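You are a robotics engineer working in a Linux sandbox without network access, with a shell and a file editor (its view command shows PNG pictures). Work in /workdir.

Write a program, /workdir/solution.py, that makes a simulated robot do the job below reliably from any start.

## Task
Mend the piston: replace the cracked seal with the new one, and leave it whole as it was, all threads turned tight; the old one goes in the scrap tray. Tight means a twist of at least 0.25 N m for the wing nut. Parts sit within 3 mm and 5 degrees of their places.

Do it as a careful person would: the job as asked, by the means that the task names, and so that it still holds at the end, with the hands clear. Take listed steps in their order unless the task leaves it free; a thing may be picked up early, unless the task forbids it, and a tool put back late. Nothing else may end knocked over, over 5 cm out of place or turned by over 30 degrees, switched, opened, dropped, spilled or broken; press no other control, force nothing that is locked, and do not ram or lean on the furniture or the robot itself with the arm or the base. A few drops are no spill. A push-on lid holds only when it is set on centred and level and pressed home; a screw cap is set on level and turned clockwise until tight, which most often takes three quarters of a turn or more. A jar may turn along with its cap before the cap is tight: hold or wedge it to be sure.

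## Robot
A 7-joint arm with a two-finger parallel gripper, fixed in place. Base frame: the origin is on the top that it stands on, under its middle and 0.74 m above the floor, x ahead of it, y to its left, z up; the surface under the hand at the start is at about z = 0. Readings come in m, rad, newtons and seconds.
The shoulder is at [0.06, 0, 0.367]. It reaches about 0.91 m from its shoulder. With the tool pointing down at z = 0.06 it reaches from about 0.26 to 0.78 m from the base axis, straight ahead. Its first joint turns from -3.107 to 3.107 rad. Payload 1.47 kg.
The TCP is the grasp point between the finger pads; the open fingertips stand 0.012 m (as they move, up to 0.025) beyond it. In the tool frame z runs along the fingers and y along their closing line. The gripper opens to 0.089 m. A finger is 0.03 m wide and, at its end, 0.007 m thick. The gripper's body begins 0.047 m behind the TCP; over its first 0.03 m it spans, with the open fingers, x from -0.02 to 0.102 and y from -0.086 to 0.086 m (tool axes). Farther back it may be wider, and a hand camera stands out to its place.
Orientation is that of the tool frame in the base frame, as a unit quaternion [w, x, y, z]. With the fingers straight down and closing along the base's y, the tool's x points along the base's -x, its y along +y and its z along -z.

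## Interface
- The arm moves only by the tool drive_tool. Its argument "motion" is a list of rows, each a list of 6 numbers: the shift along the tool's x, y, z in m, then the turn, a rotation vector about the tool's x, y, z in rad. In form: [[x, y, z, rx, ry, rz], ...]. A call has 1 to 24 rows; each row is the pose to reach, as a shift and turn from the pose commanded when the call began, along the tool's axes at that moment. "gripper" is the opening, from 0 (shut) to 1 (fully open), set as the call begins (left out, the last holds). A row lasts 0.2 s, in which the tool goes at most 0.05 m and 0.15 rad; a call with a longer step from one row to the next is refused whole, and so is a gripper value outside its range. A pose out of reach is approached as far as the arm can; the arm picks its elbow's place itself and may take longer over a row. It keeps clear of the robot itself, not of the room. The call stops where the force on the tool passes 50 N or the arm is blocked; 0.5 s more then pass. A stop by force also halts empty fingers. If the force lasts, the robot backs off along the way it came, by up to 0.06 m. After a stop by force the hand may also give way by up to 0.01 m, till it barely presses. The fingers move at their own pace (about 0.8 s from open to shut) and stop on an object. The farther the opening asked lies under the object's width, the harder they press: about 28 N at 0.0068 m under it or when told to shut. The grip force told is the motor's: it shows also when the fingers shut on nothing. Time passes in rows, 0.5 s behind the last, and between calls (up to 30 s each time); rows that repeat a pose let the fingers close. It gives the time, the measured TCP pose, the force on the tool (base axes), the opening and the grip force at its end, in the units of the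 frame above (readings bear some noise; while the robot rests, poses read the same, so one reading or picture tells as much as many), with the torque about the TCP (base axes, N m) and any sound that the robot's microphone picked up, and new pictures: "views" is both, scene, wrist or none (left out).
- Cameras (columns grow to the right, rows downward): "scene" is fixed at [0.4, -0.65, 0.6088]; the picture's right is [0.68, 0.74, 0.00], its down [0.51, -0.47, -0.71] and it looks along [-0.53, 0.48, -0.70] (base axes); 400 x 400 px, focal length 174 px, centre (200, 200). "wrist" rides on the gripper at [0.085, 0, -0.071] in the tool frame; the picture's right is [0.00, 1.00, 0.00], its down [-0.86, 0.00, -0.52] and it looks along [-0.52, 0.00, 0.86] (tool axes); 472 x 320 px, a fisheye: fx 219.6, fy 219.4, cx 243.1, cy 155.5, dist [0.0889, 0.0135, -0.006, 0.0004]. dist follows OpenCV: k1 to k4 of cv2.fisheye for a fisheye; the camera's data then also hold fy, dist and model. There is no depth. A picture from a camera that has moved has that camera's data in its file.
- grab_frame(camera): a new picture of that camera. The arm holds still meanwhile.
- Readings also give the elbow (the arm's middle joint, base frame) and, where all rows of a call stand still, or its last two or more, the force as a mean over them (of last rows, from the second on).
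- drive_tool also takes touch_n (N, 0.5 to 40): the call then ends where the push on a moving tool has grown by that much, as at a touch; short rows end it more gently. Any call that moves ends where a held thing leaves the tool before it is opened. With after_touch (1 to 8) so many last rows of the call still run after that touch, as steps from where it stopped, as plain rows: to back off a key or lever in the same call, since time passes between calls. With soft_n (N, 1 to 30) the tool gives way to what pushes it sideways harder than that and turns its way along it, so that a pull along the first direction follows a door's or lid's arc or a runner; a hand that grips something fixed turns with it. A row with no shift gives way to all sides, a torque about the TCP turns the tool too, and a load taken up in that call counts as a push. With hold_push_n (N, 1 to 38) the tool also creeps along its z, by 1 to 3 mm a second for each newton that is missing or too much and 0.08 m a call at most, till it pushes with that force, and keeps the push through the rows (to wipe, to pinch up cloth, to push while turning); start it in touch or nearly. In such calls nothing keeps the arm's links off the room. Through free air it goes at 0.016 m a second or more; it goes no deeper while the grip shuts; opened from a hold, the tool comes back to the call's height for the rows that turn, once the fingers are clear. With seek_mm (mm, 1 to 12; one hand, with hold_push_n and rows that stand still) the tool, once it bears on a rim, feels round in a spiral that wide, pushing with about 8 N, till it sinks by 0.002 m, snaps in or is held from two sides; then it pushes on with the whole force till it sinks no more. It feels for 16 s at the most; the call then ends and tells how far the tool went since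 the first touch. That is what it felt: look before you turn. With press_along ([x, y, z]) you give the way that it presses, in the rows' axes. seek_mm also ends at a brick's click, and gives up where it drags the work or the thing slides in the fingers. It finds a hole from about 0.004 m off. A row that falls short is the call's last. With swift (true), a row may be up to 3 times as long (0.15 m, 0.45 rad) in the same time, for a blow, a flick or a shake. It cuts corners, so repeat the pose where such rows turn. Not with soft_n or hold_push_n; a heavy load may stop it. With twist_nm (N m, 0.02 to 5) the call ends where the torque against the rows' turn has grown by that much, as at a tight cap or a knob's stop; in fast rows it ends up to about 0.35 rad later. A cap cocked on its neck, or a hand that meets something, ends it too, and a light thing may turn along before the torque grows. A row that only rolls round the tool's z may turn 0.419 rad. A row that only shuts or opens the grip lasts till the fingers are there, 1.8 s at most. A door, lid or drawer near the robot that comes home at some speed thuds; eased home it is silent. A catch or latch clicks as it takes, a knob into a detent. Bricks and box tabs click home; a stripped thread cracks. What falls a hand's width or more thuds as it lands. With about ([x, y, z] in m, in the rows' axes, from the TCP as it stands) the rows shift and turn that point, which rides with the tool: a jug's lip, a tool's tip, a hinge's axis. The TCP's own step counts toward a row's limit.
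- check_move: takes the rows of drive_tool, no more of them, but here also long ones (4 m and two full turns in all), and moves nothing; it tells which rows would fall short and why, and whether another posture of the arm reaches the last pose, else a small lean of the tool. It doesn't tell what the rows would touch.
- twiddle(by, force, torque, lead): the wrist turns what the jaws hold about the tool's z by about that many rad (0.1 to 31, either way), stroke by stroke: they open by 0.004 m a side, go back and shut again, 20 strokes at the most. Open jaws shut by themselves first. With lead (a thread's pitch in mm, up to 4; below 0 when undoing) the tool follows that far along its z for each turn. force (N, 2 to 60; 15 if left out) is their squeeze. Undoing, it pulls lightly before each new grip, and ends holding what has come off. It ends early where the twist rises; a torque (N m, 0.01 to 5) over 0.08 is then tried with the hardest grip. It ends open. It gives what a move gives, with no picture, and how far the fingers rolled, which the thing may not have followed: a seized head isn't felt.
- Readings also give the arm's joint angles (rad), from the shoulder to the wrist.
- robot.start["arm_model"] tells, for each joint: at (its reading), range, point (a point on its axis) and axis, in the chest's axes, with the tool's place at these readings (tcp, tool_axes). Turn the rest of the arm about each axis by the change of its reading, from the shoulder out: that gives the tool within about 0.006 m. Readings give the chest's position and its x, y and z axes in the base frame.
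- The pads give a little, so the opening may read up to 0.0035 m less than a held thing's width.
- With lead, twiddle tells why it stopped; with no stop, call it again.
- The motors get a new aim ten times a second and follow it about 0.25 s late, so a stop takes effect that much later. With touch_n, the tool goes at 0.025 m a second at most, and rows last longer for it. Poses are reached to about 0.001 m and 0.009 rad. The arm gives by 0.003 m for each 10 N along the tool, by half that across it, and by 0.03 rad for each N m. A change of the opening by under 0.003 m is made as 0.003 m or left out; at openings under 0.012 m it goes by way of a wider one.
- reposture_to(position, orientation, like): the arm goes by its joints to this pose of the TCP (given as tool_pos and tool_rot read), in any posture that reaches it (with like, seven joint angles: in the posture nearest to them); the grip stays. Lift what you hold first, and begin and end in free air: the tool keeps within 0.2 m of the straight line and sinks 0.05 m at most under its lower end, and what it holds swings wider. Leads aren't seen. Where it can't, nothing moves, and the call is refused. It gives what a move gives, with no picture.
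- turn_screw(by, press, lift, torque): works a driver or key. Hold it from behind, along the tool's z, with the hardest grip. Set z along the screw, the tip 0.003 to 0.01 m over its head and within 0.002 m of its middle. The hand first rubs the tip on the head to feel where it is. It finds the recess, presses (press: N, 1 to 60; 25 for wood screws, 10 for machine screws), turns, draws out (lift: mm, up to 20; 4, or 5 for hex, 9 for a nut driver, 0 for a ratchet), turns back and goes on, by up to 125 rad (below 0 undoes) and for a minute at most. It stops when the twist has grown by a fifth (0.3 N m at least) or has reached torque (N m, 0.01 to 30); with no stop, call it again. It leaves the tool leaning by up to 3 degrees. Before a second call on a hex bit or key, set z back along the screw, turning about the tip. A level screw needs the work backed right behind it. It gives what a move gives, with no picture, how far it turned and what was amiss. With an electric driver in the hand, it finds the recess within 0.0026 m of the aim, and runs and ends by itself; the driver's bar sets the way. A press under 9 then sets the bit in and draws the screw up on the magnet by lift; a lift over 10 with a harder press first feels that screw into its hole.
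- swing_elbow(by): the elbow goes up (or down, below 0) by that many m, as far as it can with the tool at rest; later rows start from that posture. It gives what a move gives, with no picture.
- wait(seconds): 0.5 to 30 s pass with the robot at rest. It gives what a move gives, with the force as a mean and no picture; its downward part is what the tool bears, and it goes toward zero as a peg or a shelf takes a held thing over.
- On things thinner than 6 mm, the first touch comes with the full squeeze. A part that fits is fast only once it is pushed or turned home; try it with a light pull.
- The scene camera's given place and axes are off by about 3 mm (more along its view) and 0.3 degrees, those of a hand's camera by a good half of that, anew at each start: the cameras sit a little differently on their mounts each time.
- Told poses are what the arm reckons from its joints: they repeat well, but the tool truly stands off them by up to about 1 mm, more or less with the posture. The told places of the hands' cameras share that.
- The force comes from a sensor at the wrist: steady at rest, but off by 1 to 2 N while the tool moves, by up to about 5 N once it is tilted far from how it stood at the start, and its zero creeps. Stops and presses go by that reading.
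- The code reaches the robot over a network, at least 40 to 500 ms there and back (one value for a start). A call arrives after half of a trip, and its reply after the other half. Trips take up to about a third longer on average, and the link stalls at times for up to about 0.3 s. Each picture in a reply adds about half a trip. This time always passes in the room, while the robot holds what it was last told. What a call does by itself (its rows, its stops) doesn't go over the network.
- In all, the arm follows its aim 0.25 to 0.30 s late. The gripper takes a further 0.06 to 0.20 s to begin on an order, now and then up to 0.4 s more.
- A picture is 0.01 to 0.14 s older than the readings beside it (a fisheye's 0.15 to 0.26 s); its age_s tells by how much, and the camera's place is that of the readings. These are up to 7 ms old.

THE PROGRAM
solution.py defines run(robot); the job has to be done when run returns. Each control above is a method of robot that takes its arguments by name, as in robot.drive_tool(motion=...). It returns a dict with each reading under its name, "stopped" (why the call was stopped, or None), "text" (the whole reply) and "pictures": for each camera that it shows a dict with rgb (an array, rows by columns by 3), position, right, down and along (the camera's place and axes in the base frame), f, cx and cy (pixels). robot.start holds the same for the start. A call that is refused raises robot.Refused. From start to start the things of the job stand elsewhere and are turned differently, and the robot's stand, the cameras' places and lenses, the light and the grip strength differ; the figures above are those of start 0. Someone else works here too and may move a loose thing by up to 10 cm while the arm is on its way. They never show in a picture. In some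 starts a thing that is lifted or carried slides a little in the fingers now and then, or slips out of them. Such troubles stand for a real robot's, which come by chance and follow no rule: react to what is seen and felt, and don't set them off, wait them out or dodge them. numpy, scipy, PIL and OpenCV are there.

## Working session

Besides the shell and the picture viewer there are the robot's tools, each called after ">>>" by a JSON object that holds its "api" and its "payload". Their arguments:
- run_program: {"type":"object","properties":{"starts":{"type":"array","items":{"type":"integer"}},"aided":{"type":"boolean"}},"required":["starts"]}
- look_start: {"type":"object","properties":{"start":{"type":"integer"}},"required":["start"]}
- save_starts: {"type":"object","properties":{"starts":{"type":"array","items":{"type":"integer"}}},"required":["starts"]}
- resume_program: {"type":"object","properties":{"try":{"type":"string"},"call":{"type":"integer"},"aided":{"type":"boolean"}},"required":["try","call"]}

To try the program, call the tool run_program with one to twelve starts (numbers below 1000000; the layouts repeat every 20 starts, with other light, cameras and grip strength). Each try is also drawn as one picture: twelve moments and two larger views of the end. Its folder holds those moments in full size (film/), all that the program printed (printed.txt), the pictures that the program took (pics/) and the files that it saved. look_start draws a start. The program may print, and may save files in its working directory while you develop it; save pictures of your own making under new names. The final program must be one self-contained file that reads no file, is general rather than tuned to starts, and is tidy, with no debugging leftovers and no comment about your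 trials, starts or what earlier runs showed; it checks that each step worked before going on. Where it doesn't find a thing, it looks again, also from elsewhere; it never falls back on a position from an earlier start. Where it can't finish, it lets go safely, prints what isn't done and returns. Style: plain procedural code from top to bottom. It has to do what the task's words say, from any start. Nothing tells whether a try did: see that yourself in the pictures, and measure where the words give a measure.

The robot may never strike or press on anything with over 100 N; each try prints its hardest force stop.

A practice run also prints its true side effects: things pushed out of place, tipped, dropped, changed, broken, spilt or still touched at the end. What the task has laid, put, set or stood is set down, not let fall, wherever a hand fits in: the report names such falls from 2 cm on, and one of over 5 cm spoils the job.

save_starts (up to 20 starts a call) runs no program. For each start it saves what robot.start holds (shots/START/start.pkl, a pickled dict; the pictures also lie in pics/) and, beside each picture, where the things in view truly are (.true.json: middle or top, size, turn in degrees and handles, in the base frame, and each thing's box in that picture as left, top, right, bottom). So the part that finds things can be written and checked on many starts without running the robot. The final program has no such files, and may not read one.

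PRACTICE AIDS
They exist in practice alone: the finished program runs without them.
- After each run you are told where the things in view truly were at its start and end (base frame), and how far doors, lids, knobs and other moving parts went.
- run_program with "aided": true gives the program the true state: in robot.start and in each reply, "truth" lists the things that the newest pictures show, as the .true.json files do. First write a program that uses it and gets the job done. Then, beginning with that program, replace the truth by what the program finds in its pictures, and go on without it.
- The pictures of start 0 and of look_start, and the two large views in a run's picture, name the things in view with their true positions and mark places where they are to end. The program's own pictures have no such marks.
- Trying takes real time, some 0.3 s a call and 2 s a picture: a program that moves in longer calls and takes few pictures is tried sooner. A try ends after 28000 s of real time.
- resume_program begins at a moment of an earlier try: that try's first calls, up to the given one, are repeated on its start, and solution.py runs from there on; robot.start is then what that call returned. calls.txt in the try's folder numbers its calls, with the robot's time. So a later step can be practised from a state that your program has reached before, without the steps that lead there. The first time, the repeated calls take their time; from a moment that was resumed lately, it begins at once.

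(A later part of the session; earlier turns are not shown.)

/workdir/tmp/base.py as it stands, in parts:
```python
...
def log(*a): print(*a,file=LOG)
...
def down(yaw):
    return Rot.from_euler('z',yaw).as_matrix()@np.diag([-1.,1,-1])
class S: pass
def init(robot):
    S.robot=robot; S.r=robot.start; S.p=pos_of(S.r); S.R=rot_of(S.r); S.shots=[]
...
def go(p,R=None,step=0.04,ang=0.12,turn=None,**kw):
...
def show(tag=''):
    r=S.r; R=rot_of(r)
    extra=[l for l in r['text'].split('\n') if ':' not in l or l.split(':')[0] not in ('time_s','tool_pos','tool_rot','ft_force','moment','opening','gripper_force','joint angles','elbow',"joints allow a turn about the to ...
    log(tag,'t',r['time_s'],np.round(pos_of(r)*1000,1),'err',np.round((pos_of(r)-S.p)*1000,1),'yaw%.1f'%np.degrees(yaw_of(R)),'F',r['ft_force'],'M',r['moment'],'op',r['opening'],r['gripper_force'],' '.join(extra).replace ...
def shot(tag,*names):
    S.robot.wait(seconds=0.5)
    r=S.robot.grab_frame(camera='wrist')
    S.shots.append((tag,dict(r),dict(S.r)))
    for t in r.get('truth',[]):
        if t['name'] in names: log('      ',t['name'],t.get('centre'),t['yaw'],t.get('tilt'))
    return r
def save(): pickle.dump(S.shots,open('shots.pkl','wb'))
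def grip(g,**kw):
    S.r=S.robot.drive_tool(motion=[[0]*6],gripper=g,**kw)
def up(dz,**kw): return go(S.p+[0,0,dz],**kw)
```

>>> {"api": "resume_program", "payload": {"try": "runs/006_start0", "call": 155, "aided": true}}

```text
start 0: the program ran to its end; ended at 552 s after 152 calls; force stops 0; side effects: none; picture: runs/007_start0/film.png
truly, at the start (base frame, m): piston body middle [0.141, -0.354, 0.059], turned 135.0 degrees; seal middle [0.028, -0.36, 0.009], turned -116.0 degrees; spreader middle [0.141, -0.354, 0.082], turned 135.0 degrees; valve weight middle [0.141, -0.354, 0.104], turned 135.0 degrees; wing nut middle [0.141, -0.354, 0.125], turned 135.0 degrees; cracked seal middle [0.141, -0.354, 0.074], turned 135.0 degrees; scrap tray top [0.222, -0.53, 0.004], turned 138.0 degrees; leaflet middle [-0.103, -0.534, 0.133], turned 124.0 degrees
truly, at the end (base frame, m): piston body middle [0.141, -0.354, 0.059], turned 135.0 degrees; seal middle [0.028, -0.36, 0.009], turned -116.0 degrees; spreader middle [0.142, -0.354, 0.079], turned 133.0 degrees; valve weight middle [0.141, -0.354, 0.101], turned 137.0 degrees; wing nut middle [0.27, -0.291, 0.013], turned 110.0 degrees; cracked seal middle [0.222, -0.53, 0.013], turned 135.0 degrees; scrap tray top [0.222, -0.53, 0.004], turned 138.0 degrees; scrap tray middle [0.222, -0.53, 0.016], turned 138.0 degrees; leaflet middle [-0.103, -0.534, 0.133], turned 124.0 degrees; frog middle [0.255, -0.071, 0.038], turned 147.0 degrees
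```

```bash
cd /workdir; grep -v '^ pre' runs/007_start0/log.txt | sed 's/yaw[-0-9.]*//; s/M \[[^]]*\]//' | cut -c1-330; grep -n . runs/007_start0/calls.txt | sed -n '154,166p'
```

```text
       seal [0.028, -0.36, 0.009] -116.0 0
seal t 300.0 [  28.9 -362.3  182.9] err [  0.9  -2.3 158.9]  F [0.0, -0.2, 0.0]  op 0.0 22.0 mean force: [-0.12, -0.15, 0.12]
       seal [0.028, -0.36, 0.009] -116.0 0
       seal [0.028, -0.36, 0.009] -116.0 0
seal (0, 0) t 312.8 [ 142.7 -356.2  295.5] err [  1.3  -2.6 157.5]  F [-0.2, -0.2, 0.2]  op 0.0 21.5 
seal (1, 0) t 318.3 [ 143.9 -356.4  296. ] err [  1.5  -2.8 158. ]  F [-0.2, -0.2, 0.2]  op 0.0 22.3 
seal (-1, 0) t 323.8 [ 141.4 -356.2  296.2] err [  1.   -2.6 158.2]  F [-0.2, -0.3, 0.0]  op 0.0 22.4 
seal (0, 1) t 329.4 [ 142.7 -355.2  295.7] err [  1.3  -2.6 157.7]  F [-0.1, -0.3, 0.1]  op 0.0 22.6 
seal (0, -1) t 334.9 [ 143.1 -357.2  295.8] err [  1.7  -2.6 157.8]  F [0.1, -0.2, 0.0]  op 0.0 22.0 
seal (2, 0) t 340.5 [ 144.5 -356.1  295.8] err [  1.1  -2.5 157.8]  F [-0.2, -0.3, 0.0]  op 0.0 22.7 
seal (-2, 0) t 346.1 [ 140.6 -356.7  296.5] err [  1.2  -3.1 158.5]  F [-0.1, -0.1, 0.0]  op 0.0 21.9 
seal (0, 2) t 351.6 [ 142.6 -354.4  296.2] err [  1.2  -2.8 158.2]  F [-0.1, -0.3, 0.1]  op 0.0 22.1 
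seal (0, -2) t 357.2 [ 142.4 -358.1  296. ] err [  1.   -2.5 158. ]  F [0.1, -0.1, 0.0]  op 0.0 22.4 
seal (3, 0) t 362.7 [ 146.  -356.4  296.2] err [  1.6  -2.8 158.2]  F [-0.2, 0.0, -0.1]  op 0.0 21.9 
       seal [0.028, -0.36, 0.009] -116.0 0
touch t 370.4 [ 145.7 -355.3  295.8] err [  1.3  -2.7 157.8]  F [-0.1, -0.2, 0.1]  op 0.0 22.2 
seek t 383.3 [ 145.7 -355.3  216. ] err [0. 0. 0.]  F [0.0, -0.1, -0.2]  op 0.0 21.4 mean force: [-0.09, -0.13, -0.15]
       seal [0.028, -0.36, 0.009] -116.0 0
seat t 391.3 [ 143.7 -353.5  150.2] err [0.1 1.  0. ]  F [-0.2, 0.2, 0.4]  op 0.0 22.2 stopped in row 24: TOUCH
       seal [0.028, -0.36, 0.009] -116.0 0
spreader t 401.7 [ 206.6 -228.3   41.2] err [-1.4  1.7  0.2]  F [-0.5, 0.1, -0.1]  op 0.024 27.2 mean force: [-0.3, -0.05, -0.15]
       spreader [0.143, -0.355, 0.163] 135.0 0
spreader (0, 0) t 411.4 [ 141.1 -352.8  165.6] err [-0.3  0.8  0. ]  F [-0.1, 0.0, -1.4]  op 0.024 27.9 stopped in row 5: TOUCH
spreader (1, 0) t 415.9 [ 142.4 -352.6  166.7] err [0. 1. 0.]  F [-0.4, -0.2, -1.4]  op 0.024 28.1 stopped in row 5: TOUCH
spreader (-1, 0) t 421.1 [ 140.9 -352.5  154.8] err [ 0.5  1.1 -0.2]  F [-0.7, 0.0, -1.7]  op 0.024 28.1 
spreader (0, 1) t 426.3 [ 141.  -351.8  163.5] err [-0.4  0.8  0. ]  F [-1.1, -0.6, -1.7]  op 0.024 27.8 stopped in row 7: TOUCH
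spreader (0, -1) t 430.9 [ 141.4 -353.   165.1] err [0.  1.6 0. ]  F [-0.1, -0.2, -1.6]  op 0.024 28.4 stopped in row 5: TOUCH
spreader (2, 0) t 435.3 [ 143.7 -353.   166.3] err [0.3 0.6 0. ]  F [-0.4, -0.3, 0.0]  op 0.024 27.8 stopped in row 5: TOUCH
spreader (-2, 0) t 440.6 [ 139.5 -352.4  155.3] err [0.1 1.2 0.3]  F [-0.2, -0.3, -1.3]  op 0.024 28.6 
spreader (0, 2) t 445.5 [ 141.3 -351.3  166. ] err [-0.1  0.3  0. ]  F [-0.6, -1.6, -0.7]  op 0.024 28.1 stopped in row 5: TOUCH
spreader (0, -2) t 450.1 [ 141.6 -354.4  166. ] err [0.2 1.2 0. ]  F [-0.2, -0.3, -1.3]  op 0.024 28.7 stopped in row 5: TOUCH
spreader (3, 0) t 454.5 [ 144.9 -352.7  166.5] err [0.5 0.9 0. ]  F [-0.2, -0.6, 0.2]  op 0.024 28.2 stopped in row 5: TOUCH
       spreader [0.146, -0.354, 0.143] 135.0 7
touch t 460.9 [ 144.9 -352.   166.7] err [0.5 0.6 0. ]  F [-0.6, -0.6, 0.0]  op 0.024 27.9 stopped in row 5: TOUCH
seek t 466.5 [ 142.3 -352.6  153.8] err [0. 0. 0.]  F [-1.6, 0.2, -1.5]  op 0.024 27.9 mean force: [-1.44, -0.39, 2.82] the tool went since the first touch: [-0.0028, -0.0007, -0.0127] stopped in row 2: it sank and bears again, or is held from two sides; the commanded pose is now the measured one
       spreader [0.142, -0.354, 0.127] 134.0 10
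seat t 470.0 [ 141.7 -352.8  152.8] err [-0.6 -0.2  0. ]  F [-0.7, 0.3, -0.2]  op 0.024 28.0 stopped in row 3: TOUCH
       spreader [0.142, -0.354, 0.079] 134.0 0
valve weight t 480.8 [ 327.9 -351.2   33.5] err [-2.1 -0.2 -0.5]  F [0.7, 0.9, 7.0]  op 0.026 27.6 mean force: [0.85, 0.77, 5.69]
       valve weight [0.142, -0.356, 0.165] 136.0 1
valve weight (0, 0) t 490.5 [ 140.7 -354.9  159.3] err [-0.7 -1.3  0. ]  F [0.2, 0.1, -0.1]  op 0.026 28.0 stopped in row 5: TOUCH
valve weight (1, 0) t 494.7 [ 141.7 -355.1  159.4] err [-0.7 -1.5  0. ]  F [-0.4, -0.4, -0.1]  op 0.026 27.4 stopped in row 5: TOUCH
valve weight (-1, 0) t 498.8 [ 140.1 -355.1  159.5] err [-0.3 -1.5  0. ]  F [-0.6, -0.1, 0.3]  op 0.026 28.1 stopped in row 4: TOUCH
valve weight (0, 1) t 503.2 [ 141.  -353.9  158.3] err [-0.4 -1.3  0. ]  F [-0.1, 0.4, -0.8]  op 0.026 28.2 stopped in row 5: TOUCH
valve weight (0, -1) t 507.8 [ 140.8 -355.4  159.6] err [-0.6 -0.8  0. ]  F [-0.5, -0.2, 0.0]  op 0.026 27.7 stopped in row 5: TOUCH
valve weight (2, 0) t 511.9 [ 143.3 -354.5  159.3] err [-0.1 -0.9  0. ]  F [-0.4, -0.6, 0.0]  op 0.026 27.9 stopped in row 4: TOUCH
valve weight (-2, 0) t 516.2 [ 139.6 -354.4  159.1] err [ 0.2 -0.8  0. ]  F [-0.3, 0.0, -0.1]  op 0.026 27.6 stopped in row 5: TOUCH
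valve weight (0, 2) t 521.1 [ 140.8 -352.8  148.1] err [-0.6 -1.2  0.1]  F [-0.3, -0.2, -0.9]  op 0.026 27.5 
valve weight (0, -2) t 526.1 [ 141.  -357.2  159.6] err [-0.4 -1.6  0. ]  F [-0.4, -0.3, 0.1]  op 0.026 28.0 stopped in row 5: TOUCH
valve weight (3, 0) t 530.5 [ 144.  -355.4  159.4] err [-0.4 -1.8  0. ]  F [0.0, -0.2, 0.0]  op 0.026 27.4 stopped in row 5: TOUCH
       valve weight [0.144, -0.356, 0.139] 136.0 2
touch t 536.8 [ 143.8 -353.9  159.1] err [-0.6 -1.3  0. ]  F [-0.2, -0.2, -0.1]  op 0.026 27.9 stopped in row 5: TOUCH
seek t 543.2 [ 141.3 -352.   125.9] err [0. 0. 0.]  F [-0.2, -0.1, -0.1]  op 0.026 27.9 mean force: [-0.98, 0.29, 1.95] the tool went since the first touch: [-0.0026, 0.002, -0.0331] stopped in row 2: it sank and bears again, or is held from two sides; the commanded pose is now the measured one
       valve weight [0.141, -0.353, 0.101] 136.0 2
seat t 546.7 [ 141.4 -352.4  125.9] err [ 0.1 -0.3  0.2]  F [-0.5, 0.0, 0.2]  op 0.026 28.4 stopped in row 2: TOUCH
       valve weight [0.141, -0.354, 0.101] 137.0 0
154:154 288.6 s drive_tool
155:155 290.0 s wait
156:156 293.0 s drive_tool
157:157 294.8 s drive_tool
158:158 296.2 s wait
159:159 296.6 s grab_frame
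160:160 298.0 s drive_tool
161:161 300.0 s drive_tool
162:162 301.4 s wait
163:163 301.8 s grab_frame
164:164 304.0 s drive_tool
165:165 307.0 s drive_tool
166:166 308.4 s wait
```

```bash
cd /workdir; tail -2 runs/007_start0/calls.txt; python3 - <<'E'
import pickle
sh=pickle.load(open('runs/007_start0/shots.pkl','rb'))
print(sh[0][2]['stopped'],sh[0][2]['text'])
for s in sh[1:]: print(s[0],s[2]['joint angles'])
sh=pickle.load(open('runs/006_start0/shots.pkl','rb'))
for s in sh: print(s[0],s[2]['joint angles'])
E
cat tmp/base.py > solution.py; cat >> solution.py <<'E'
P=np.array([0.1414,-0.3536,0])
Y=np.radians(135)
def at(p,z): return np.array([p[0],p[1],z])
def repo(p,yaw):
    R=down(yaw); x,y,z,w=Rot.from_matrix(R).as_quat()
    th=np.arctan2(p[1],p[0]-0.06)
    q7=(np.pi+th-yaw+np.pi)%(2*np.pi)-np.pi
    S.r=S.robot.reposture_to(position=[float(v) for v in p],orientation=[w,x,y,z],like=[th,0,0,2.3,0,0.9,q7]); S.p=np.array(p); S.R=R; show('repo'); log(S.r['joint angles'])
def run(robot):
    init(robot); S.R=down(Y)
    log(S.r['joint angles'])
    go(at(P,0.3)); repo(at(P,0.3),Y)
    sp=[0.2698,-0.2907]
    go(at(sp,0.19),down(np.radians(110)),gripper=0.45); go(at(sp,0.028)); grip(0); show('nut'); log(S.r['joint angles']); go(at(sp,0.19)); shot('nut held','wing nut')
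    y0=np.radians(103+150)
    go(at(P,0.19),down(y0)); log(S.r['joint angles']); shot('nut held','wing nut')
    go(at(P,0.158)); go(at(P,0.145),step=0.0005,touch_n=3); show('touch'); shot('nut on','wing nut')
    for k in range(10):
        go(S.p+[0,0,-0.0002],turn=-np.pi/6,ang=0.15); show('in%d'%k)
    log(S.r['joint angles']); shot('nut in','wing nut')
    z=S.p[2]
    up(0.005,step=0.0005,touch_n=3); show('pull')
    if not S.r['stopped']: return
    for k in range(22):
        grip(0.65); go(at(P,z),down(np.radians(103+90)),turn=np.pi if k else np.pi*4/3,ang=0.4) 
        grip(0); z-=0.00075
        ok=go(at(P,z),turn=-np.pi,ang=0.1,twist_nm=0.15); show('turn%d'%k)
        if not ok: break
    shot('nut down','wing nut'); log(S.r['joint angles'])
    for k in range(14):
        go(S.p,turn=-np.radians(6),ang=0.03); S.r=robot.wait(seconds=0.5); show('tight%d'%k)
        if abs(S.r['moment'][2])>0.7: break
    shot('nut tight','wing nut')
    grip(0.65); go(at(P,0.3))
    for yaw in (45,135):
        repo([0.27,-0.53,0.38],np.radians(yaw)); robot.wait(seconds=0.5); r=robot.grab_frame(camera='scene'); S.shots.append(('hand',r,dict(S.r)))
        grip(1)
    log(robot.check_move(motion=[[0,0,0,0,0,6.0]]))
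    save()
E
```

```text
306 551.1 s wait
307 551.5 s grab_frame
None time_s: 294.8
tool_pos: [0.028, -0.3612, 0.1863]
tool_rot: [0.001, 0.985, 0.172, -0.002]
ft_force: [-0.2, -0.3, 0.4]
moment: [0.05, -0.03, 0.0]
opening: 0.076
gripper_force: 0.0
joint angles: [-3.063, 2.054, 1.922, 2.48, -1.63, 2.157, -1.035]
elbow: [-0.2029, -0.07, 0.247]
out of reach, approached as far as the arm can: row 1 (row 1: joint 1, 2 at its end (1 is at the shoulder); short by 0.034 m and 0.0 rad)
joints allow a turn about the tool's z of: [4.014, -1.92]
chest position: [0.0001, -0.0001, 0.3671]
chest axes: [[1.0, 0.0, 0.0], [0.0, 1.0, 0.0], [0.0, 0.0, 1.0]]
seal gripped [-3.058, 2.051, 1.913, 2.47, -1.632, 2.157, -1.033]
seal held [-2.768, 1.379, 2.15, 2.222, -1.04, 1.897, 0.382]
probed [-2.782, 1.44, 2.087, 2.295, -1.114, 1.862, 0.396]
sought [-2.855, 1.525, 1.854, 2.442, -1.321, 1.723, 0.393]
seated [-2.894, 1.527, 1.78, 2.478, -1.377, 1.67, 0.38]
held [-2.89, 1.531, 1.784, 2.477, -1.374, 1.676, 0.382]
probed [-2.892, 1.513, 1.719, 2.491, -1.415, 1.62, 0.387]
sought [-2.892, 1.499, 1.667, 2.499, -1.461, 1.593, 0.394]
seated [-2.892, 1.461, 1.77, 2.48, -1.358, 1.625, 0.387]
held [-2.892, 1.473, 1.77, 2.478, -1.361, 1.63, 0.382]
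probed [-2.896, 1.433, 1.684, 2.491, -1.405, 1.546, 0.384]
sought [-2.892, 1.426, 1.567, 2.513, -1.508, 1.48, 0.4]
seated [-2.897, 1.386, 1.759, 2.485, -1.332, 1.564, 0.386]
start [-1.438, -0.058, 0.096, 2.625, 0.01, 0.571, -0.562]
nut11 [-2.927, 0.552, 1.506, 2.569, -0.883, 0.75, -3.061]
nut12 [-2.93, 0.557, 1.506, 2.569, -0.887, 0.75, -3.061]
nut held [-3.032, 0.848, 1.705, 2.527, -1.014, 1.066, -2.955]
over wing nut [-2.026, 0.682, 0.883, 2.496, -1.283, 0.536, 0.757]
laid wing nut [-2.096, 0.593, 0.974, 2.538, -1.147, 0.536, 0.665]
top weight [-3.06, 0.723, 1.712, 2.538, -0.918, 0.969, 0.122]
weight gripped [-2.852, 0.681, 1.408, 2.55, -1.063, 0.792, 0.199]
over valve weight [-1.904, 0.843, 0.923, 2.225, -1.173, 0.705, 0.668]
laid valve weight [-1.941, 0.775, 0.976, 2.251, -1.087, 0.717, 0.62]
top spreader [-3.061, 0.709, 1.709, 2.541, -0.911, 0.956, 0.115]
spreader gripped [-2.761, 0.695, 1.29, 2.538, -1.131, 0.747, 0.234]
over spreader [-2.548, 0.845, 1.176, 2.747, -1.585, 0.763, 0.838]
laid spreader [-2.66, 0.778, 1.332, 2.789, -1.442, 0.761, 0.756]
top seal [-3.007, 0.956, 1.707, 2.517, -1.086, 1.157, 0.23]
old gripped [-2.808, 0.988, 1.332, 2.51, -1.372, 0.976, 0.353]
old held [-3.009, 0.944, 1.707, 2.517, -1.077, 1.148, 0.227]
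over cracked seal [-2.169, 1.227, 1.084, 1.763, -1.285, 1.052, 0.215]
laid cracked seal [-2.183, 1.168, 1.105, 1.787, -1.229, 1.061, 0.201]
top rod [-3.014, 0.923, 1.702, 2.52, -1.07, 1.126, 0.22]
```

>>> {"api": "resume_program", "payload": {"try": "runs/007_start0", "call": 306, "aided": true}}

```text
start 0: the program ran to its end; ended at 820 s after 121 calls; force stops 0; side effects: none; picture: runs/008_start0/film.png
truly, at the start (base frame, m): piston body middle [0.141, -0.354, 0.059], turned 135.0 degrees; seal middle [0.028, -0.36, 0.009], turned -116.0 degrees; spreader middle [0.141, -0.354, 0.082], turned 135.0 degrees; valve weight middle [0.141, -0.354, 0.104], turned 135.0 degrees; wing nut middle [0.141, -0.354, 0.125], turned 135.0 degrees; cracked seal middle [0.141, -0.354, 0.074], turned 135.0 degrees; scrap tray top [0.222, -0.53, 0.004], turned 138.0 degrees; leaflet middle [-0.103, -0.534, 0.133], turned 124.0 degrees
truly, at the end (base frame, m): piston body middle [0.141, -0.354, 0.059], turned 135.0 degrees; seal middle [0.028, -0.36, 0.009], turned -116.0 degrees; spreader middle [0.142, -0.354, 0.079], turned 133.0 degrees; valve weight middle [0.141, -0.354, 0.101], turned 137.0 degrees; wing nut middle [0.141, -0.354, 0.125], turned -108.0 degrees; cracked seal middle [0.222, -0.53, 0.013], turned 135.0 degrees; scrap tray top [0.222, -0.53, 0.004], turned 138.0 degrees; scrap tray middle [0.222, -0.53, 0.016], turned 138.0 degrees
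```

```bash
cd /workdir; cut -c1-260 runs/008_start0/log.txt | sed 's/ t [0-9.]* / /; s/err \[[^]]*\]//; s/ op / /; s/mean force/mf/'; python3 - <<'E'
import pickle,numpy as np
from PIL import Image, ImageDraw
sh=pickle.load(open('runs/008_start0/shots.pkl','rb'))
M=Image.new('RGB',(1600,800))
for k,(t,r,_) in enumerate([s for s in sh if s[0]=='hand']):
    M.paste(Image.fromarray(r['pictures']['scene']['rgb']).resize((800,800),Image.BICUBIC),(800*k,0))
M.resize((1200,600)).save('tmp/a.png')
E
```

```text
[-2.897, 1.386, 1.758, 2.485, -1.332, 1.564, 0.386]
repo [ 141.2 -354.1  299.7]  yaw135.2 F [-0.2, -0.1, -0.1] M [0.01, -0.03, 0.0] 0.04 0.0 
[-1.363, -0.33, 0.017, 2.456, 0.005, 1.012, -0.567]
nut [ 270.3 -290.9   29. ]  yaw110.0 F [-0.5, -0.4, -0.2] M [0.07, -0.05, 0.0] 0.0212 28.0 mf: [-0.44, -0.28, -0.19]
[-1.08, 0.449, 0.07, 2.594, -0.312, 0.105, 0.515]
       wing nut [0.27, -0.291, 0.174] 110.0 0
[-1.211, -0.113, -0.136, 2.609, -0.028, 0.642, -2.597]
       wing nut [0.141, -0.355, 0.174] -107.0 0
touch [ 141.3 -353.3  150.5]  yaw-107.1 F [-0.3, -0.2, 0.0] M [0.05, -0.04, 0.01] 0.0212 27.3 stopped in row 17: TOUCH
       wing nut [0.141, -0.354, 0.134] -107.0 0
in0 [ 141.4 -353.3  150.4]  yaw-136.9 F [-0.7, -0.2, 0.1] M [0.03, -0.04, 0.05] 0.0212 28.6 
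in1 [ 141.4 -353.3  150.2]  yaw-166.8 F [-0.1, -0.2, -0.1] M [0.03, -0.05, 0.05] 0.0212 28.1 
in2 [ 141.4 -353.4  150.1]  yaw163.2 F [-0.5, -0.2, 0.0] M [0.03, -0.02, 0.04] 0.0212 27.7 
in3 [ 141.4 -353.4  150. ]  yaw133.1 F [-0.2, -0.2, 0.1] M [0.03, -0.03, 0.02] 0.0212 28.1 
in4 [ 141.2 -353.6  150. ]  yaw103.2 F [0.0, -0.3, -0.1] M [0.04, -0.02, 0.01] 0.0212 28.1 
in5 [ 141.2 -353.6  149.9]  yaw73.1 F [-0.3, -0.1, -0.2] M [0.02, -0.01, 0.03] 0.0212 27.9 
in6 [ 141.2 -353.6  149.7]  yaw42.8 F [0.0, 0.0, -0.1] M [0.01, -0.04, 0.01] 0.0212 28.4 
in7 [ 141.2 -353.6  149.6]  yaw13.1 F [-0.6, -0.1, -0.1] M [0.01, -0.03, 0.03] 0.0212 28.2 
in8 [ 141.2 -353.5  149.5]  yaw-17.1 F [-0.2, -0.1, 0.0] M [0.04, -0.06, 0.03] 0.0212 28.1 
in9 [ 141.4 -353.4  149.5]  yaw-47.0 F [-0.8, 1.1, 2.4] M [0.03, -0.02, 0.05] 0.0212 28.1 
[-1.066, 0.007, -0.279, 2.635, 0.007, 0.497, 2.615]
       wing nut [0.141, -0.354, 0.133] -47.0 0
pull [ 141.4 -353.4  149.5]  yaw-47.0 F [-0.3, 0.3, -0.4] M [-0.02, -0.04, -0.03] 0.0212 27.5 stopped in row 5: TOUCH
turn0 [ 141.2 -353.4  147.2]  yaw13.2 F [-0.1, 0.1, -0.2] M [0.01, -0.05, 0.02] 0.0216 28.1 
turn1 [ 141.2 -353.4  146.4]  yaw13.1 F [-0.5, 0.0, -0.3] M [0.01, -0.05, 0.03] 0.0216 28.0 
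turn2 [ 141.5 -353.5  145.6]  yaw13.1 F [-0.4, -0.5, -0.2] M [0.04, -0.05, 0.02] 0.0216 27.5 
turn3 [ 141.9 -353.5  145.2]  yaw13.2 F [1.3, 2.2, 0.2] M [0.05, -0.08, 0.04] 0.0212 28.2 
turn4 [ 141.5 -353.6  144.1]  yaw13.2 F [-0.2, -0.2, -0.3] M [0.0, -0.04, 0.02] 0.0216 28.5 
turn5 [ 141.6 -353.2  143.2]  yaw13.1 F [-0.1, -0.2, -0.1] M [0.02, -0.03, 0.02] 0.0216 27.8 
turn6 [ 141.5 -353.2  142.3]  yaw13.1 F [-0.3, -0.2, 0.0] M [0.0, -0.05, 0.04] 0.0216 27.5 
turn7 [ 141.3 -353.7  141.7]  yaw13.2 F [-0.2, 0.0, -0.2] M [0.02, -0.02, 0.03] 0.0216 28.3 
turn8 [ 141.4 -353.2  141.3]  yaw13.2 F [-0.2, -0.1, -0.1] M [0.03, -0.02, 0.04] 0.0212 28.2 
turn9 [ 141.4 -353.5  140.2]  yaw13.2 F [0.1, -0.2, 0.0] M [0.04, -0.01, 0.03] 0.0216 27.5 
turn10 [ 141.4 -353.7  140.4]  yaw111.2 F [-0.1, 0.0, 0.9] M [0.02, -0.04, -0.1] 0.0212 27.5 stopped in row 16: the torque grew by the amount asked; the commanded pose is now the measured one
       wing nut [0.141, -0.354, 0.125] -90.0 0
[-0.689, 0.044, -0.646, 2.641, 0.058, 0.463, -0.185]
tight0 [ 141.4 -353.8  140.7]  yaw105.8 F [-0.5, 0.5, 3.1] M [0.05, 0.0, 0.16] 0.0212 28.1 mf: [-0.56, 0.57, 2.98]
tight1 [ 141.4 -354.3  140.9]  yaw99.8 F [-0.4, 0.5, 3.1] M [0.04, 0.01, 0.14] 0.0212 27.7 mf: [-0.45, 0.48, 3.13]
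tight2 [ 141.4 -354.1  141.2]  yaw94.0 F [-0.6, 0.1, 3.7] M [0.01, 0.03, 0.17] 0.0212 28.2 mf: [-0.73, -0.09, 3.7]
tight3 [ 141.1 -354.   141.3]  yaw87.6 F [-1.8, -1.2, 3.3] M [0.01, 0.06, 0.11] 0.0212 28.4 mf: [-1.84, -1.13, 3.33]
tight4 [ 141.1 -354.3  141.4]  yaw81.8 F [-2.3, -0.5, 6.1] M [0.03, 0.09, 0.12] 0.0208 27.9 mf: [-2.4, -0.37, 6.13]
tight5 [ 141.1 -354.2  141.4]  yaw75.6 F [-2.4, -0.1, 6.1] M [0.03, 0.11, 0.13] 0.0212 28.0 mf: [-2.59, -0.07, 6.16]
tight6 [ 141.  -354.1  141.5]  yaw69.6 F [-2.1, -0.1, 6.3] M [0.05, 0.08, 0.12] 0.0212 28.1 mf: [-2.25, -0.01, 6.31]
tight7 [ 141.  -353.9  141.5]  yaw63.8 F [-2.3, 0.1, 6.3] M [0.02, 0.09, 0.19] 0.0208 27.8 mf: [-2.29, 0.01, 6.36]
tight8 [ 141.1 -353.7  141.5]  yaw58.2 F [-0.8, 1.1, 6.8] M [0.12, 0.08, 0.24] 0.0212 27.6 mf: [-0.89, 1.07, 6.79]
tight9 [ 141.1 -353.7  141.5]  yaw52.1 F [-1.1, 1.1, 6.9] M [0.07, 0.07, 0.29] 0.0212 27.4 mf: [-1.13, 1.16, 6.89]
tight10 [ 141.  -353.6  141.5]  yaw46.2 F [-1.0, 1.3, 6.8] M [0.05, 0.1, 0.32] 0.0212 28.1 mf: [-1.16, 1.21, 6.82]
tight11 [ 141.4 -353.6  141.5]  yaw42.3 F [-3.2, 0.1, 5.8] M [0.05, 0.02, 1.41] 0.022 27.7 mf: [-3.08, 0.2, 5.96]
       wing nut [0.141, -0.354, 0.125] -108.0 0
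repo [ 270.2 -530.9  379.8]  yaw44.8 F [0.0, -0.4, 0.3] M [0.06, 0.01, 0.0] 0.0576 0.0 
[-1.155, 0.33, -0.045, 1.466, 0.012, 1.349, 1.159]
repo [ 270.1 -530.   380. ]  yaw134.9 F [0.3, -0.1, 0.1] M [0.01, 0.05, 0.0] 0.0888 0.0 
[-1.197, 0.323, 0.005, 1.475, -0.003, 1.342, -0.405]
{'stopped': None, 'text': 'would fall short: row 1 (row 1: joint 7 at its end (1 is at the shoulder); short by 0.0 m and 1.868 rad; another posture of the arm reaches the last pose)', 'would fall short': 'row 1 (row 1: joint 7 at its end (1 is at the shoulder)
```

View /workdir/tmp/a.png

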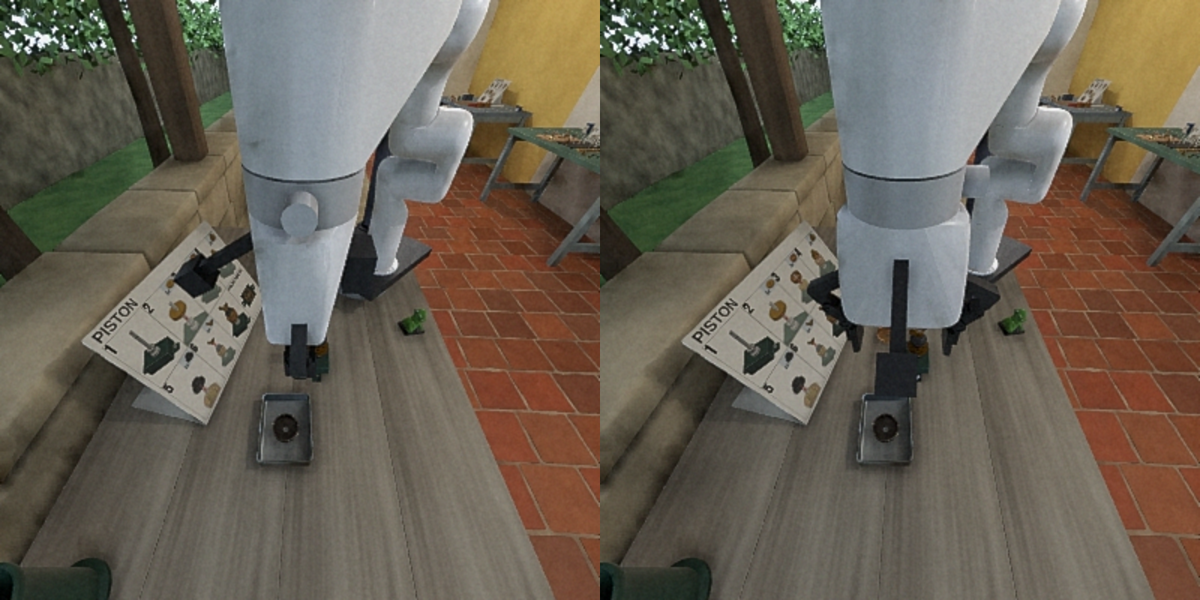

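```bash
cd /workdir; cat > tmp/kin.py <<'E'
import pickle,numpy as np,json
from scipy.spatial.transform import Rotation as Rot
from scipy.optimize import least_squares
d=pickle.load(open('shots/0/start.pkl','rb')); M=d['arm_model']
def fk(q,pts=False):
    R=np.eye(3);t=np.zeros(3);P=[]
    for a,p,ax,qq in zip(M['at'],M['point'],M['axis'],q):
        p=np.array(p);P.append(R@p+t+[0,0,0.367]); r=Rot.from_rotvec(np.array(ax)*(qq-a)).as_matrix()
        t=t+R@(p-r@p); R=R@r
    if pts: return np.array(P)
    return R@np.array(M['tcp'])+t+[0,0,0.367], R@np.array(M['tool_axes']).T
def down(yaw): return Rot.from_euler('z',yaw).as_matrix()@np.diag([-1.,1,-1])
if __name__=='__main__':
  for z in (0.024,0.09,0.19,0.38):
    for r in (0.15,0.186,0.22,0.25,0.28,0.32,0.4,0.6,0.7,0.75):
        def f(x):
            p,R=fk([0,x[0],0,x[1],0,x[2],0]); return np.r_[p-[0.06+r,0,z],0.2*Rot.from_matrix(R@down(np.pi).T).as_rotvec()]
        s=least_squares(f,[0.2,2.4,0.5]); print(z,r,np.round(s.x,2),'%.4f'%np.linalg.norm(s.fun), np.round(fk([0,s.x[0],0,s.x[1],0,s.x[2],0],1)[[3,5]][:,[0,2]].ravel(),2))
E
python3 tmp/kin.py; python3 - <<'E'
import pickle
from PIL import Image
M=Image.new('RGB',(1400,640))
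d=pickle.load(open('shots/12/start.pkl','rb'))
M.paste(Image.fromarray(d['pictures']['scene']['rgb']).crop((140,140,300,300)).resize((640,640),Image.BICUBIC),(0,0))
M.paste(Image.fromarray(d['pictures']['wrist']['rgb']).resize((755,512),Image.BICUBIC),(640,0))
M.save('tmp/a.png')
E
```

```text
0.024 0.15 [ 0.46  3.2  -0.52] 0.0001 [0.24 0.61 0.13 0.27]
0.024 0.186 [ 0.39  3.12 -0.36] 0.0001 [0.22 0.62 0.17 0.27]
0.024 0.22 [ 0.37  3.03 -0.25] 0.0001 [0.21 0.62 0.2  0.27]
0.024 0.25 [ 0.37  2.94 -0.17] 0.0001 [0.21 0.62 0.23 0.27]
0.024 0.28 [ 0.38  2.85 -0.09] 0.0001 [0.22 0.62 0.26 0.27]
0.024 0.32 [ 0.42  2.72 -0.  ] 0.0001 [0.23 0.61 0.3  0.27]
0.024 0.4 [0.52 2.46 0.17] 0.0001 [0.25 0.6  0.38 0.27]
0.024 0.6 [0.91 1.62 0.61] 0.0002 [0.32 0.51 0.58 0.27]
0.024 0.7 [1.29 0.87 0.98] 0.0002 [0.36 0.4  0.68 0.27]
0.024 0.75 [1.55 0.4  1.11] 0.0211 [0.35 0.32 0.7  0.27]
0.09 0.15 [-0.43  3.36  0.21] 0.0001 [-0.01  0.66  0.13  0.34]
0.09 0.186 [-0.23  3.23  0.15] 0.0001 [0.04 0.66 0.17 0.34]
0.09 0.22 [-0.12  3.11  0.15] 0.0001 [0.08 0.66 0.2  0.34]
0.09 0.25 [-0.04  3.01  0.17] 0.0001 [0.1  0.66 0.23 0.34]
0.09 0.28 [0.03 2.92 0.19] 0.0001 [0.12 0.66 0.26 0.34]
0.09 0.32 [0.12 2.78 0.24] 0.0001 [0.15 0.65 0.3  0.34]
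0.09 0.4 [0.29 2.5  0.35] 0.0001 [0.19 0.63 0.38 0.34]
0.09 0.6 [0.76 1.66 0.72] 0.0002 [0.3  0.54 0.58 0.34]
0.09 0.7 [1.14 0.95 1.05] 0.0002 [0.35 0.44 0.68 0.34]
0.09 0.75 [1.45 0.4  1.23] 0.0165 [0.36 0.35 0.71 0.33]
0.19 0.15 [-1.35  3.27  1.22] 0.0001 [-0.21  0.48  0.13  0.44]
0.19 0.186 [-0.97  3.17  0.94] 0.0001 [-0.15  0.58  0.17  0.44]
0.19 0.22 [-0.72  3.07  0.8 ] 0.0001 [-0.09  0.62  0.2   0.44]
0.19 0.25 [-0.55  2.98  0.72] 0.0001 [-0.05  0.64  0.23  0.44]
0.19 0.28 [-0.42  2.88  0.67] 0.0001 [-0.01  0.66  0.26  0.44]
0.19 0.32 [-0.26  2.75  0.65] 0.0001 [0.04 0.66 0.3  0.44]
0.19 0.4 [0.   2.48 0.66] 0.0001 [0.11 0.66 0.38 0.44]
0.19 0.6 [0.58 1.64 0.92] 0.0002 [0.26 0.58 0.58 0.44]
0.19 0.7 [1.   0.91 1.23] 0.0002 [0.34 0.48 0.68 0.44]
0.19 0.75 [1.3  0.4  1.38] 0.0179 [0.36 0.4  0.71 0.43]
0.38 0.15 [-1.23  2.7   1.67] 0.0001 [-0.2   0.51  0.13  0.63]
0.38 0.186 [-1.08  2.66  1.56] 0.0001 [-0.17  0.55  0.17  0.63]
0.38 0.22 [-0.93  2.6   1.47] 0.0001 [-0.14  0.58  0.2   0.63]
0.38 0.25 [-0.81  2.55  1.41] 0.0001 [-0.12  0.61  0.23  0.63]
0.38 0.28 [-0.69  2.48  1.35] 0.0001 [-0.09  0.63  0.26  0.63]
0.38 0.32 [-0.54  2.39  1.3 ] 0.0001 [-0.05  0.64  0.3   0.63]
0.38 0.4 [-0.26  2.16  1.24] 0.0001 [0.03 0.66 0.38 0.63]
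0.38 0.6 [0.44 1.3  1.4 ] 0.0002 [0.23 0.61 0.58 0.63]
0.38 0.7 [1.   0.4  1.68] 0.0166 [0.33 0.48 0.66 0.62]
0.38 0.75 [1.03 0.4  1.54] 0.0450 [0.34 0.47 0.67 0.6 ]
```

View /workdir/tmp/a.png

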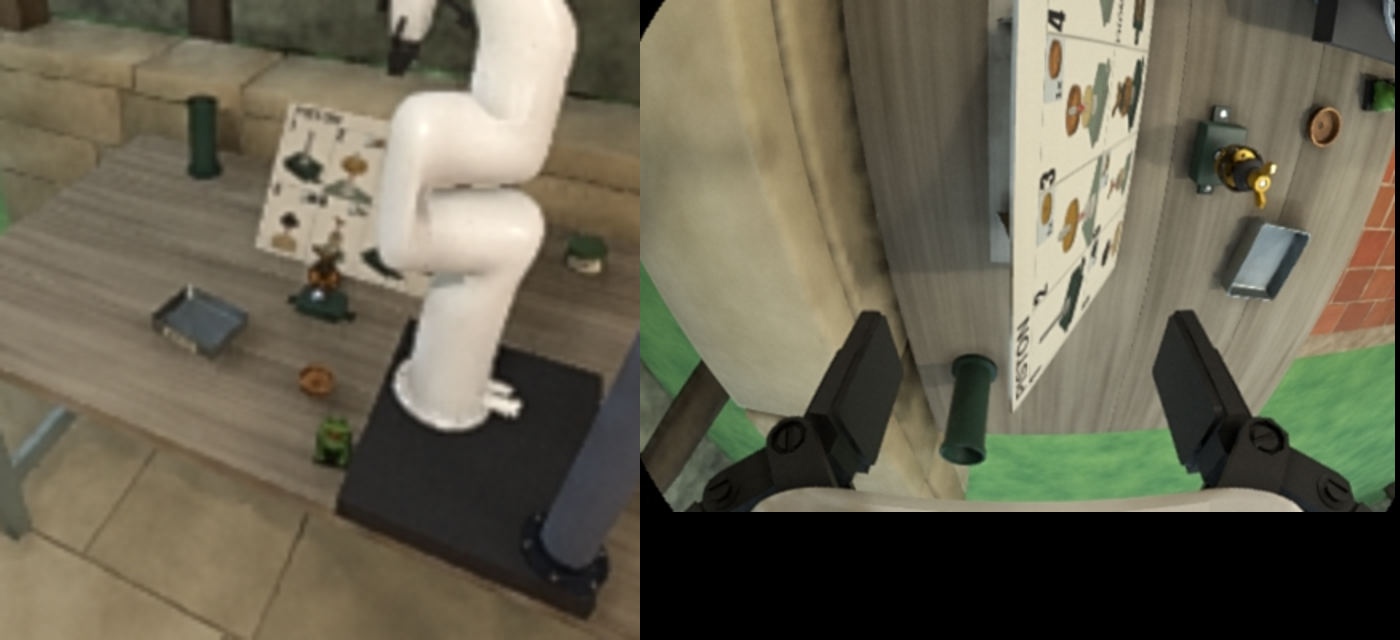

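```bash
cd /workdir; cat > tmp/geo.py <<'E'
import pickle,json,glob,numpy as np,cv2
from PIL import Image, ImageDraw
from scipy.spatial.transform import Rotation as Rot
def cam_of(p,off=np.zeros(6)):
    A=np.array([p['right'],p['down'],p['along']],float).T
    u,_,vt=np.linalg.svd(A);A=u@vt
    return dict(c=np.array(p['position'])+A@off[:3]/1000,A=A@Rot.from_rotvec(off[3:]/1000).as_matrix(),f=np.array([p['f'],p['fy']]),c0=np.array([p['cx'],p['cy']]),k=p['dist'])
def project(cam,X):
    d=(X-cam['c'])@cam['A']; r=np.hypot(d[...,0],d[...,1])+1e-12; t=np.arctan2(r,d[...,2]); k=cam['k'];t2=t*t
    return cam['c0']+cam['f']*d[...,:2]*(t*(1+t2*(k[0]+t2*(k[1]+t2*(k[2]+t2*k[3]))))/r)[...,None]
def load(f):
    p=json.load(open(f.replace('.png','.json'))); p['rgb']=np.array(Image.open(f).convert('RGB')); return p
def rectify(p,O,ex,ez,w,h,res=0.1):
    xs=np.arange(-w,w,res);zs=np.arange(h[1],h[0],-res)
    X=O+xs[None,:,None]*ex/1000+zs[:,None,None]*ez/1000
    uv=project(cam_of(p),X).astype(np.float32)
    im=cv2.remap(p['rgb'],uv[...,0],uv[...,1],cv2.INTER_CUBIC)
    im=Image.fromarray(np.uint8(255*(im/255.)**0.7));d=ImageDraw.Draw(im)
    for x in range(-w+w%10,w,10): d.line([((x+w)/res,0),((x+w)/res,12)],fill=(255,0,0)); d.text(((x+w)/res+2,12),str(x),fill=(255,0,0))
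    for z in range(h[0],h[1],5): d.line([(0,(h[1]-z)/res),(12,(h[1]-z)/res)],fill=(255,0,0)); d.text((14,(h[1]-z)/res-5),str(z),fill=(255,0,0))
    return im
E
cat tmp/base.py > solution.py; cat >> solution.py <<'E'
P=np.array([0.1414,-0.3536,0])
CAMP=np.array([0.085,0,-0.071]); CR=np.array([[0,1,0],[-0.8557,0,-0.5174],[-0.5174,0,0.8557]]).T
def look_pose(target,az,el,dist):
    v=np.array([np.cos(az)*np.cos(el),np.sin(az)*np.cos(el),np.sin(el)]); c=np.array(target)+dist*v
    al=-v; right=-np.array([-np.sin(az),np.cos(az),0]); R=np.c_[right,np.cross(al,right),al]@CR.T
    u,_,vt=np.linalg.svd(R);R=u@vt
    return c-R@CAMP,R
def at(p,z): return np.array([p[0],p[1],z])
def run(robot):
    init(robot)
    go(at(P,0.3),down(np.radians(135)))
    go(at(P,0.22),down(np.radians(225)))
    for az,el,d,z in ((45,30,0.13,0.13),(45,3,0.12,0.125),(45,12,0.15,0.10)):
        p,R=look_pose(at(P,z),np.radians(az),np.radians(el),d); go(p,R); show('side'); shot('side')
    go(at(P,0.25),down(np.radians(225)))
    for yaw in (225,180,135,90,45,0,-45):
        for z in (0.165,0.25):
            go(at(P,z),down(np.radians(yaw))); shot('top')
    save()
E
```

```text
(no output)
```

>>> {"api": "run_program", "payload": {"starts": [0], "aided": true}}

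```text
start 0: the program ran to its end; ended at 79 s after 54 calls; force stops 0; side effects: none; picture: runs/009_start0/film.png
truly, at the start (base frame, m): piston body middle [0.141, -0.354, 0.059], turned 135.0 degrees; seal middle [0.028, -0.36, 0.009], turned -116.0 degrees; spreader middle [0.141, -0.354, 0.082], turned 135.0 degrees; valve weight middle [0.141, -0.354, 0.104], turned 135.0 degrees; wing nut middle [0.141, -0.354, 0.125], turned 135.0 degrees; cracked seal middle [0.141, -0.354, 0.074], turned 135.0 degrees; scrap tray top [0.222, -0.53, 0.004], turned 138.0 degrees; leaflet middle [-0.103, -0.534, 0.133], turned 124.0 degrees
truly, at the end (base frame, m): seal middle [0.028, -0.36, 0.009], turned -116.0 degrees; spreader middle [0.141, -0.354, 0.082], turned 135.0 degrees; valve weight middle [0.141, -0.354, 0.104], turned 135.0 degrees; wing nut middle [0.141, -0.354, 0.125], turned 135.0 degrees; cracked seal middle [0.141, -0.354, 0.074], turned 135.0 degrees; scrap tray top [0.222, -0.53, 0.004], turned 138.0 degrees; scrap tray middle [0.222, -0.53, 0.016], turned 138.0 degrees; leaflet middle [-0.103, -0.534, 0.133], turned 124.0 degrees; frog middle [0.255, -0.071, 0.038], turned 147.0 degrees
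```

```bash
cd /workdir; cat > tmp/r1.py <<'E'
import sys; sys.path.insert(0,'tmp')
from geo import *
sh=pickle.load(open('runs/009_start0/shots.pkl','rb'))
P=np.array([0.14142,-0.35355,0]); ex=np.array([-.7071,.7071,0]); ez=np.array([0,0,1.])
a=rectify(sh[1][1]['pictures']['wrist'],P,ex,ez,35,(55,145),0.09)
b=rectify(sh[2][1]['pictures']['wrist'],P,ex,ez,80,(-10,150),0.18)
M=Image.new('RGB',(a.width+b.width,a.height)); M.paste(a,(0,0)); M.paste(b,(a.width,0)); M.save('tmp/a.png')
E
python3 tmp/r1.py
```

```text
(no output)
```

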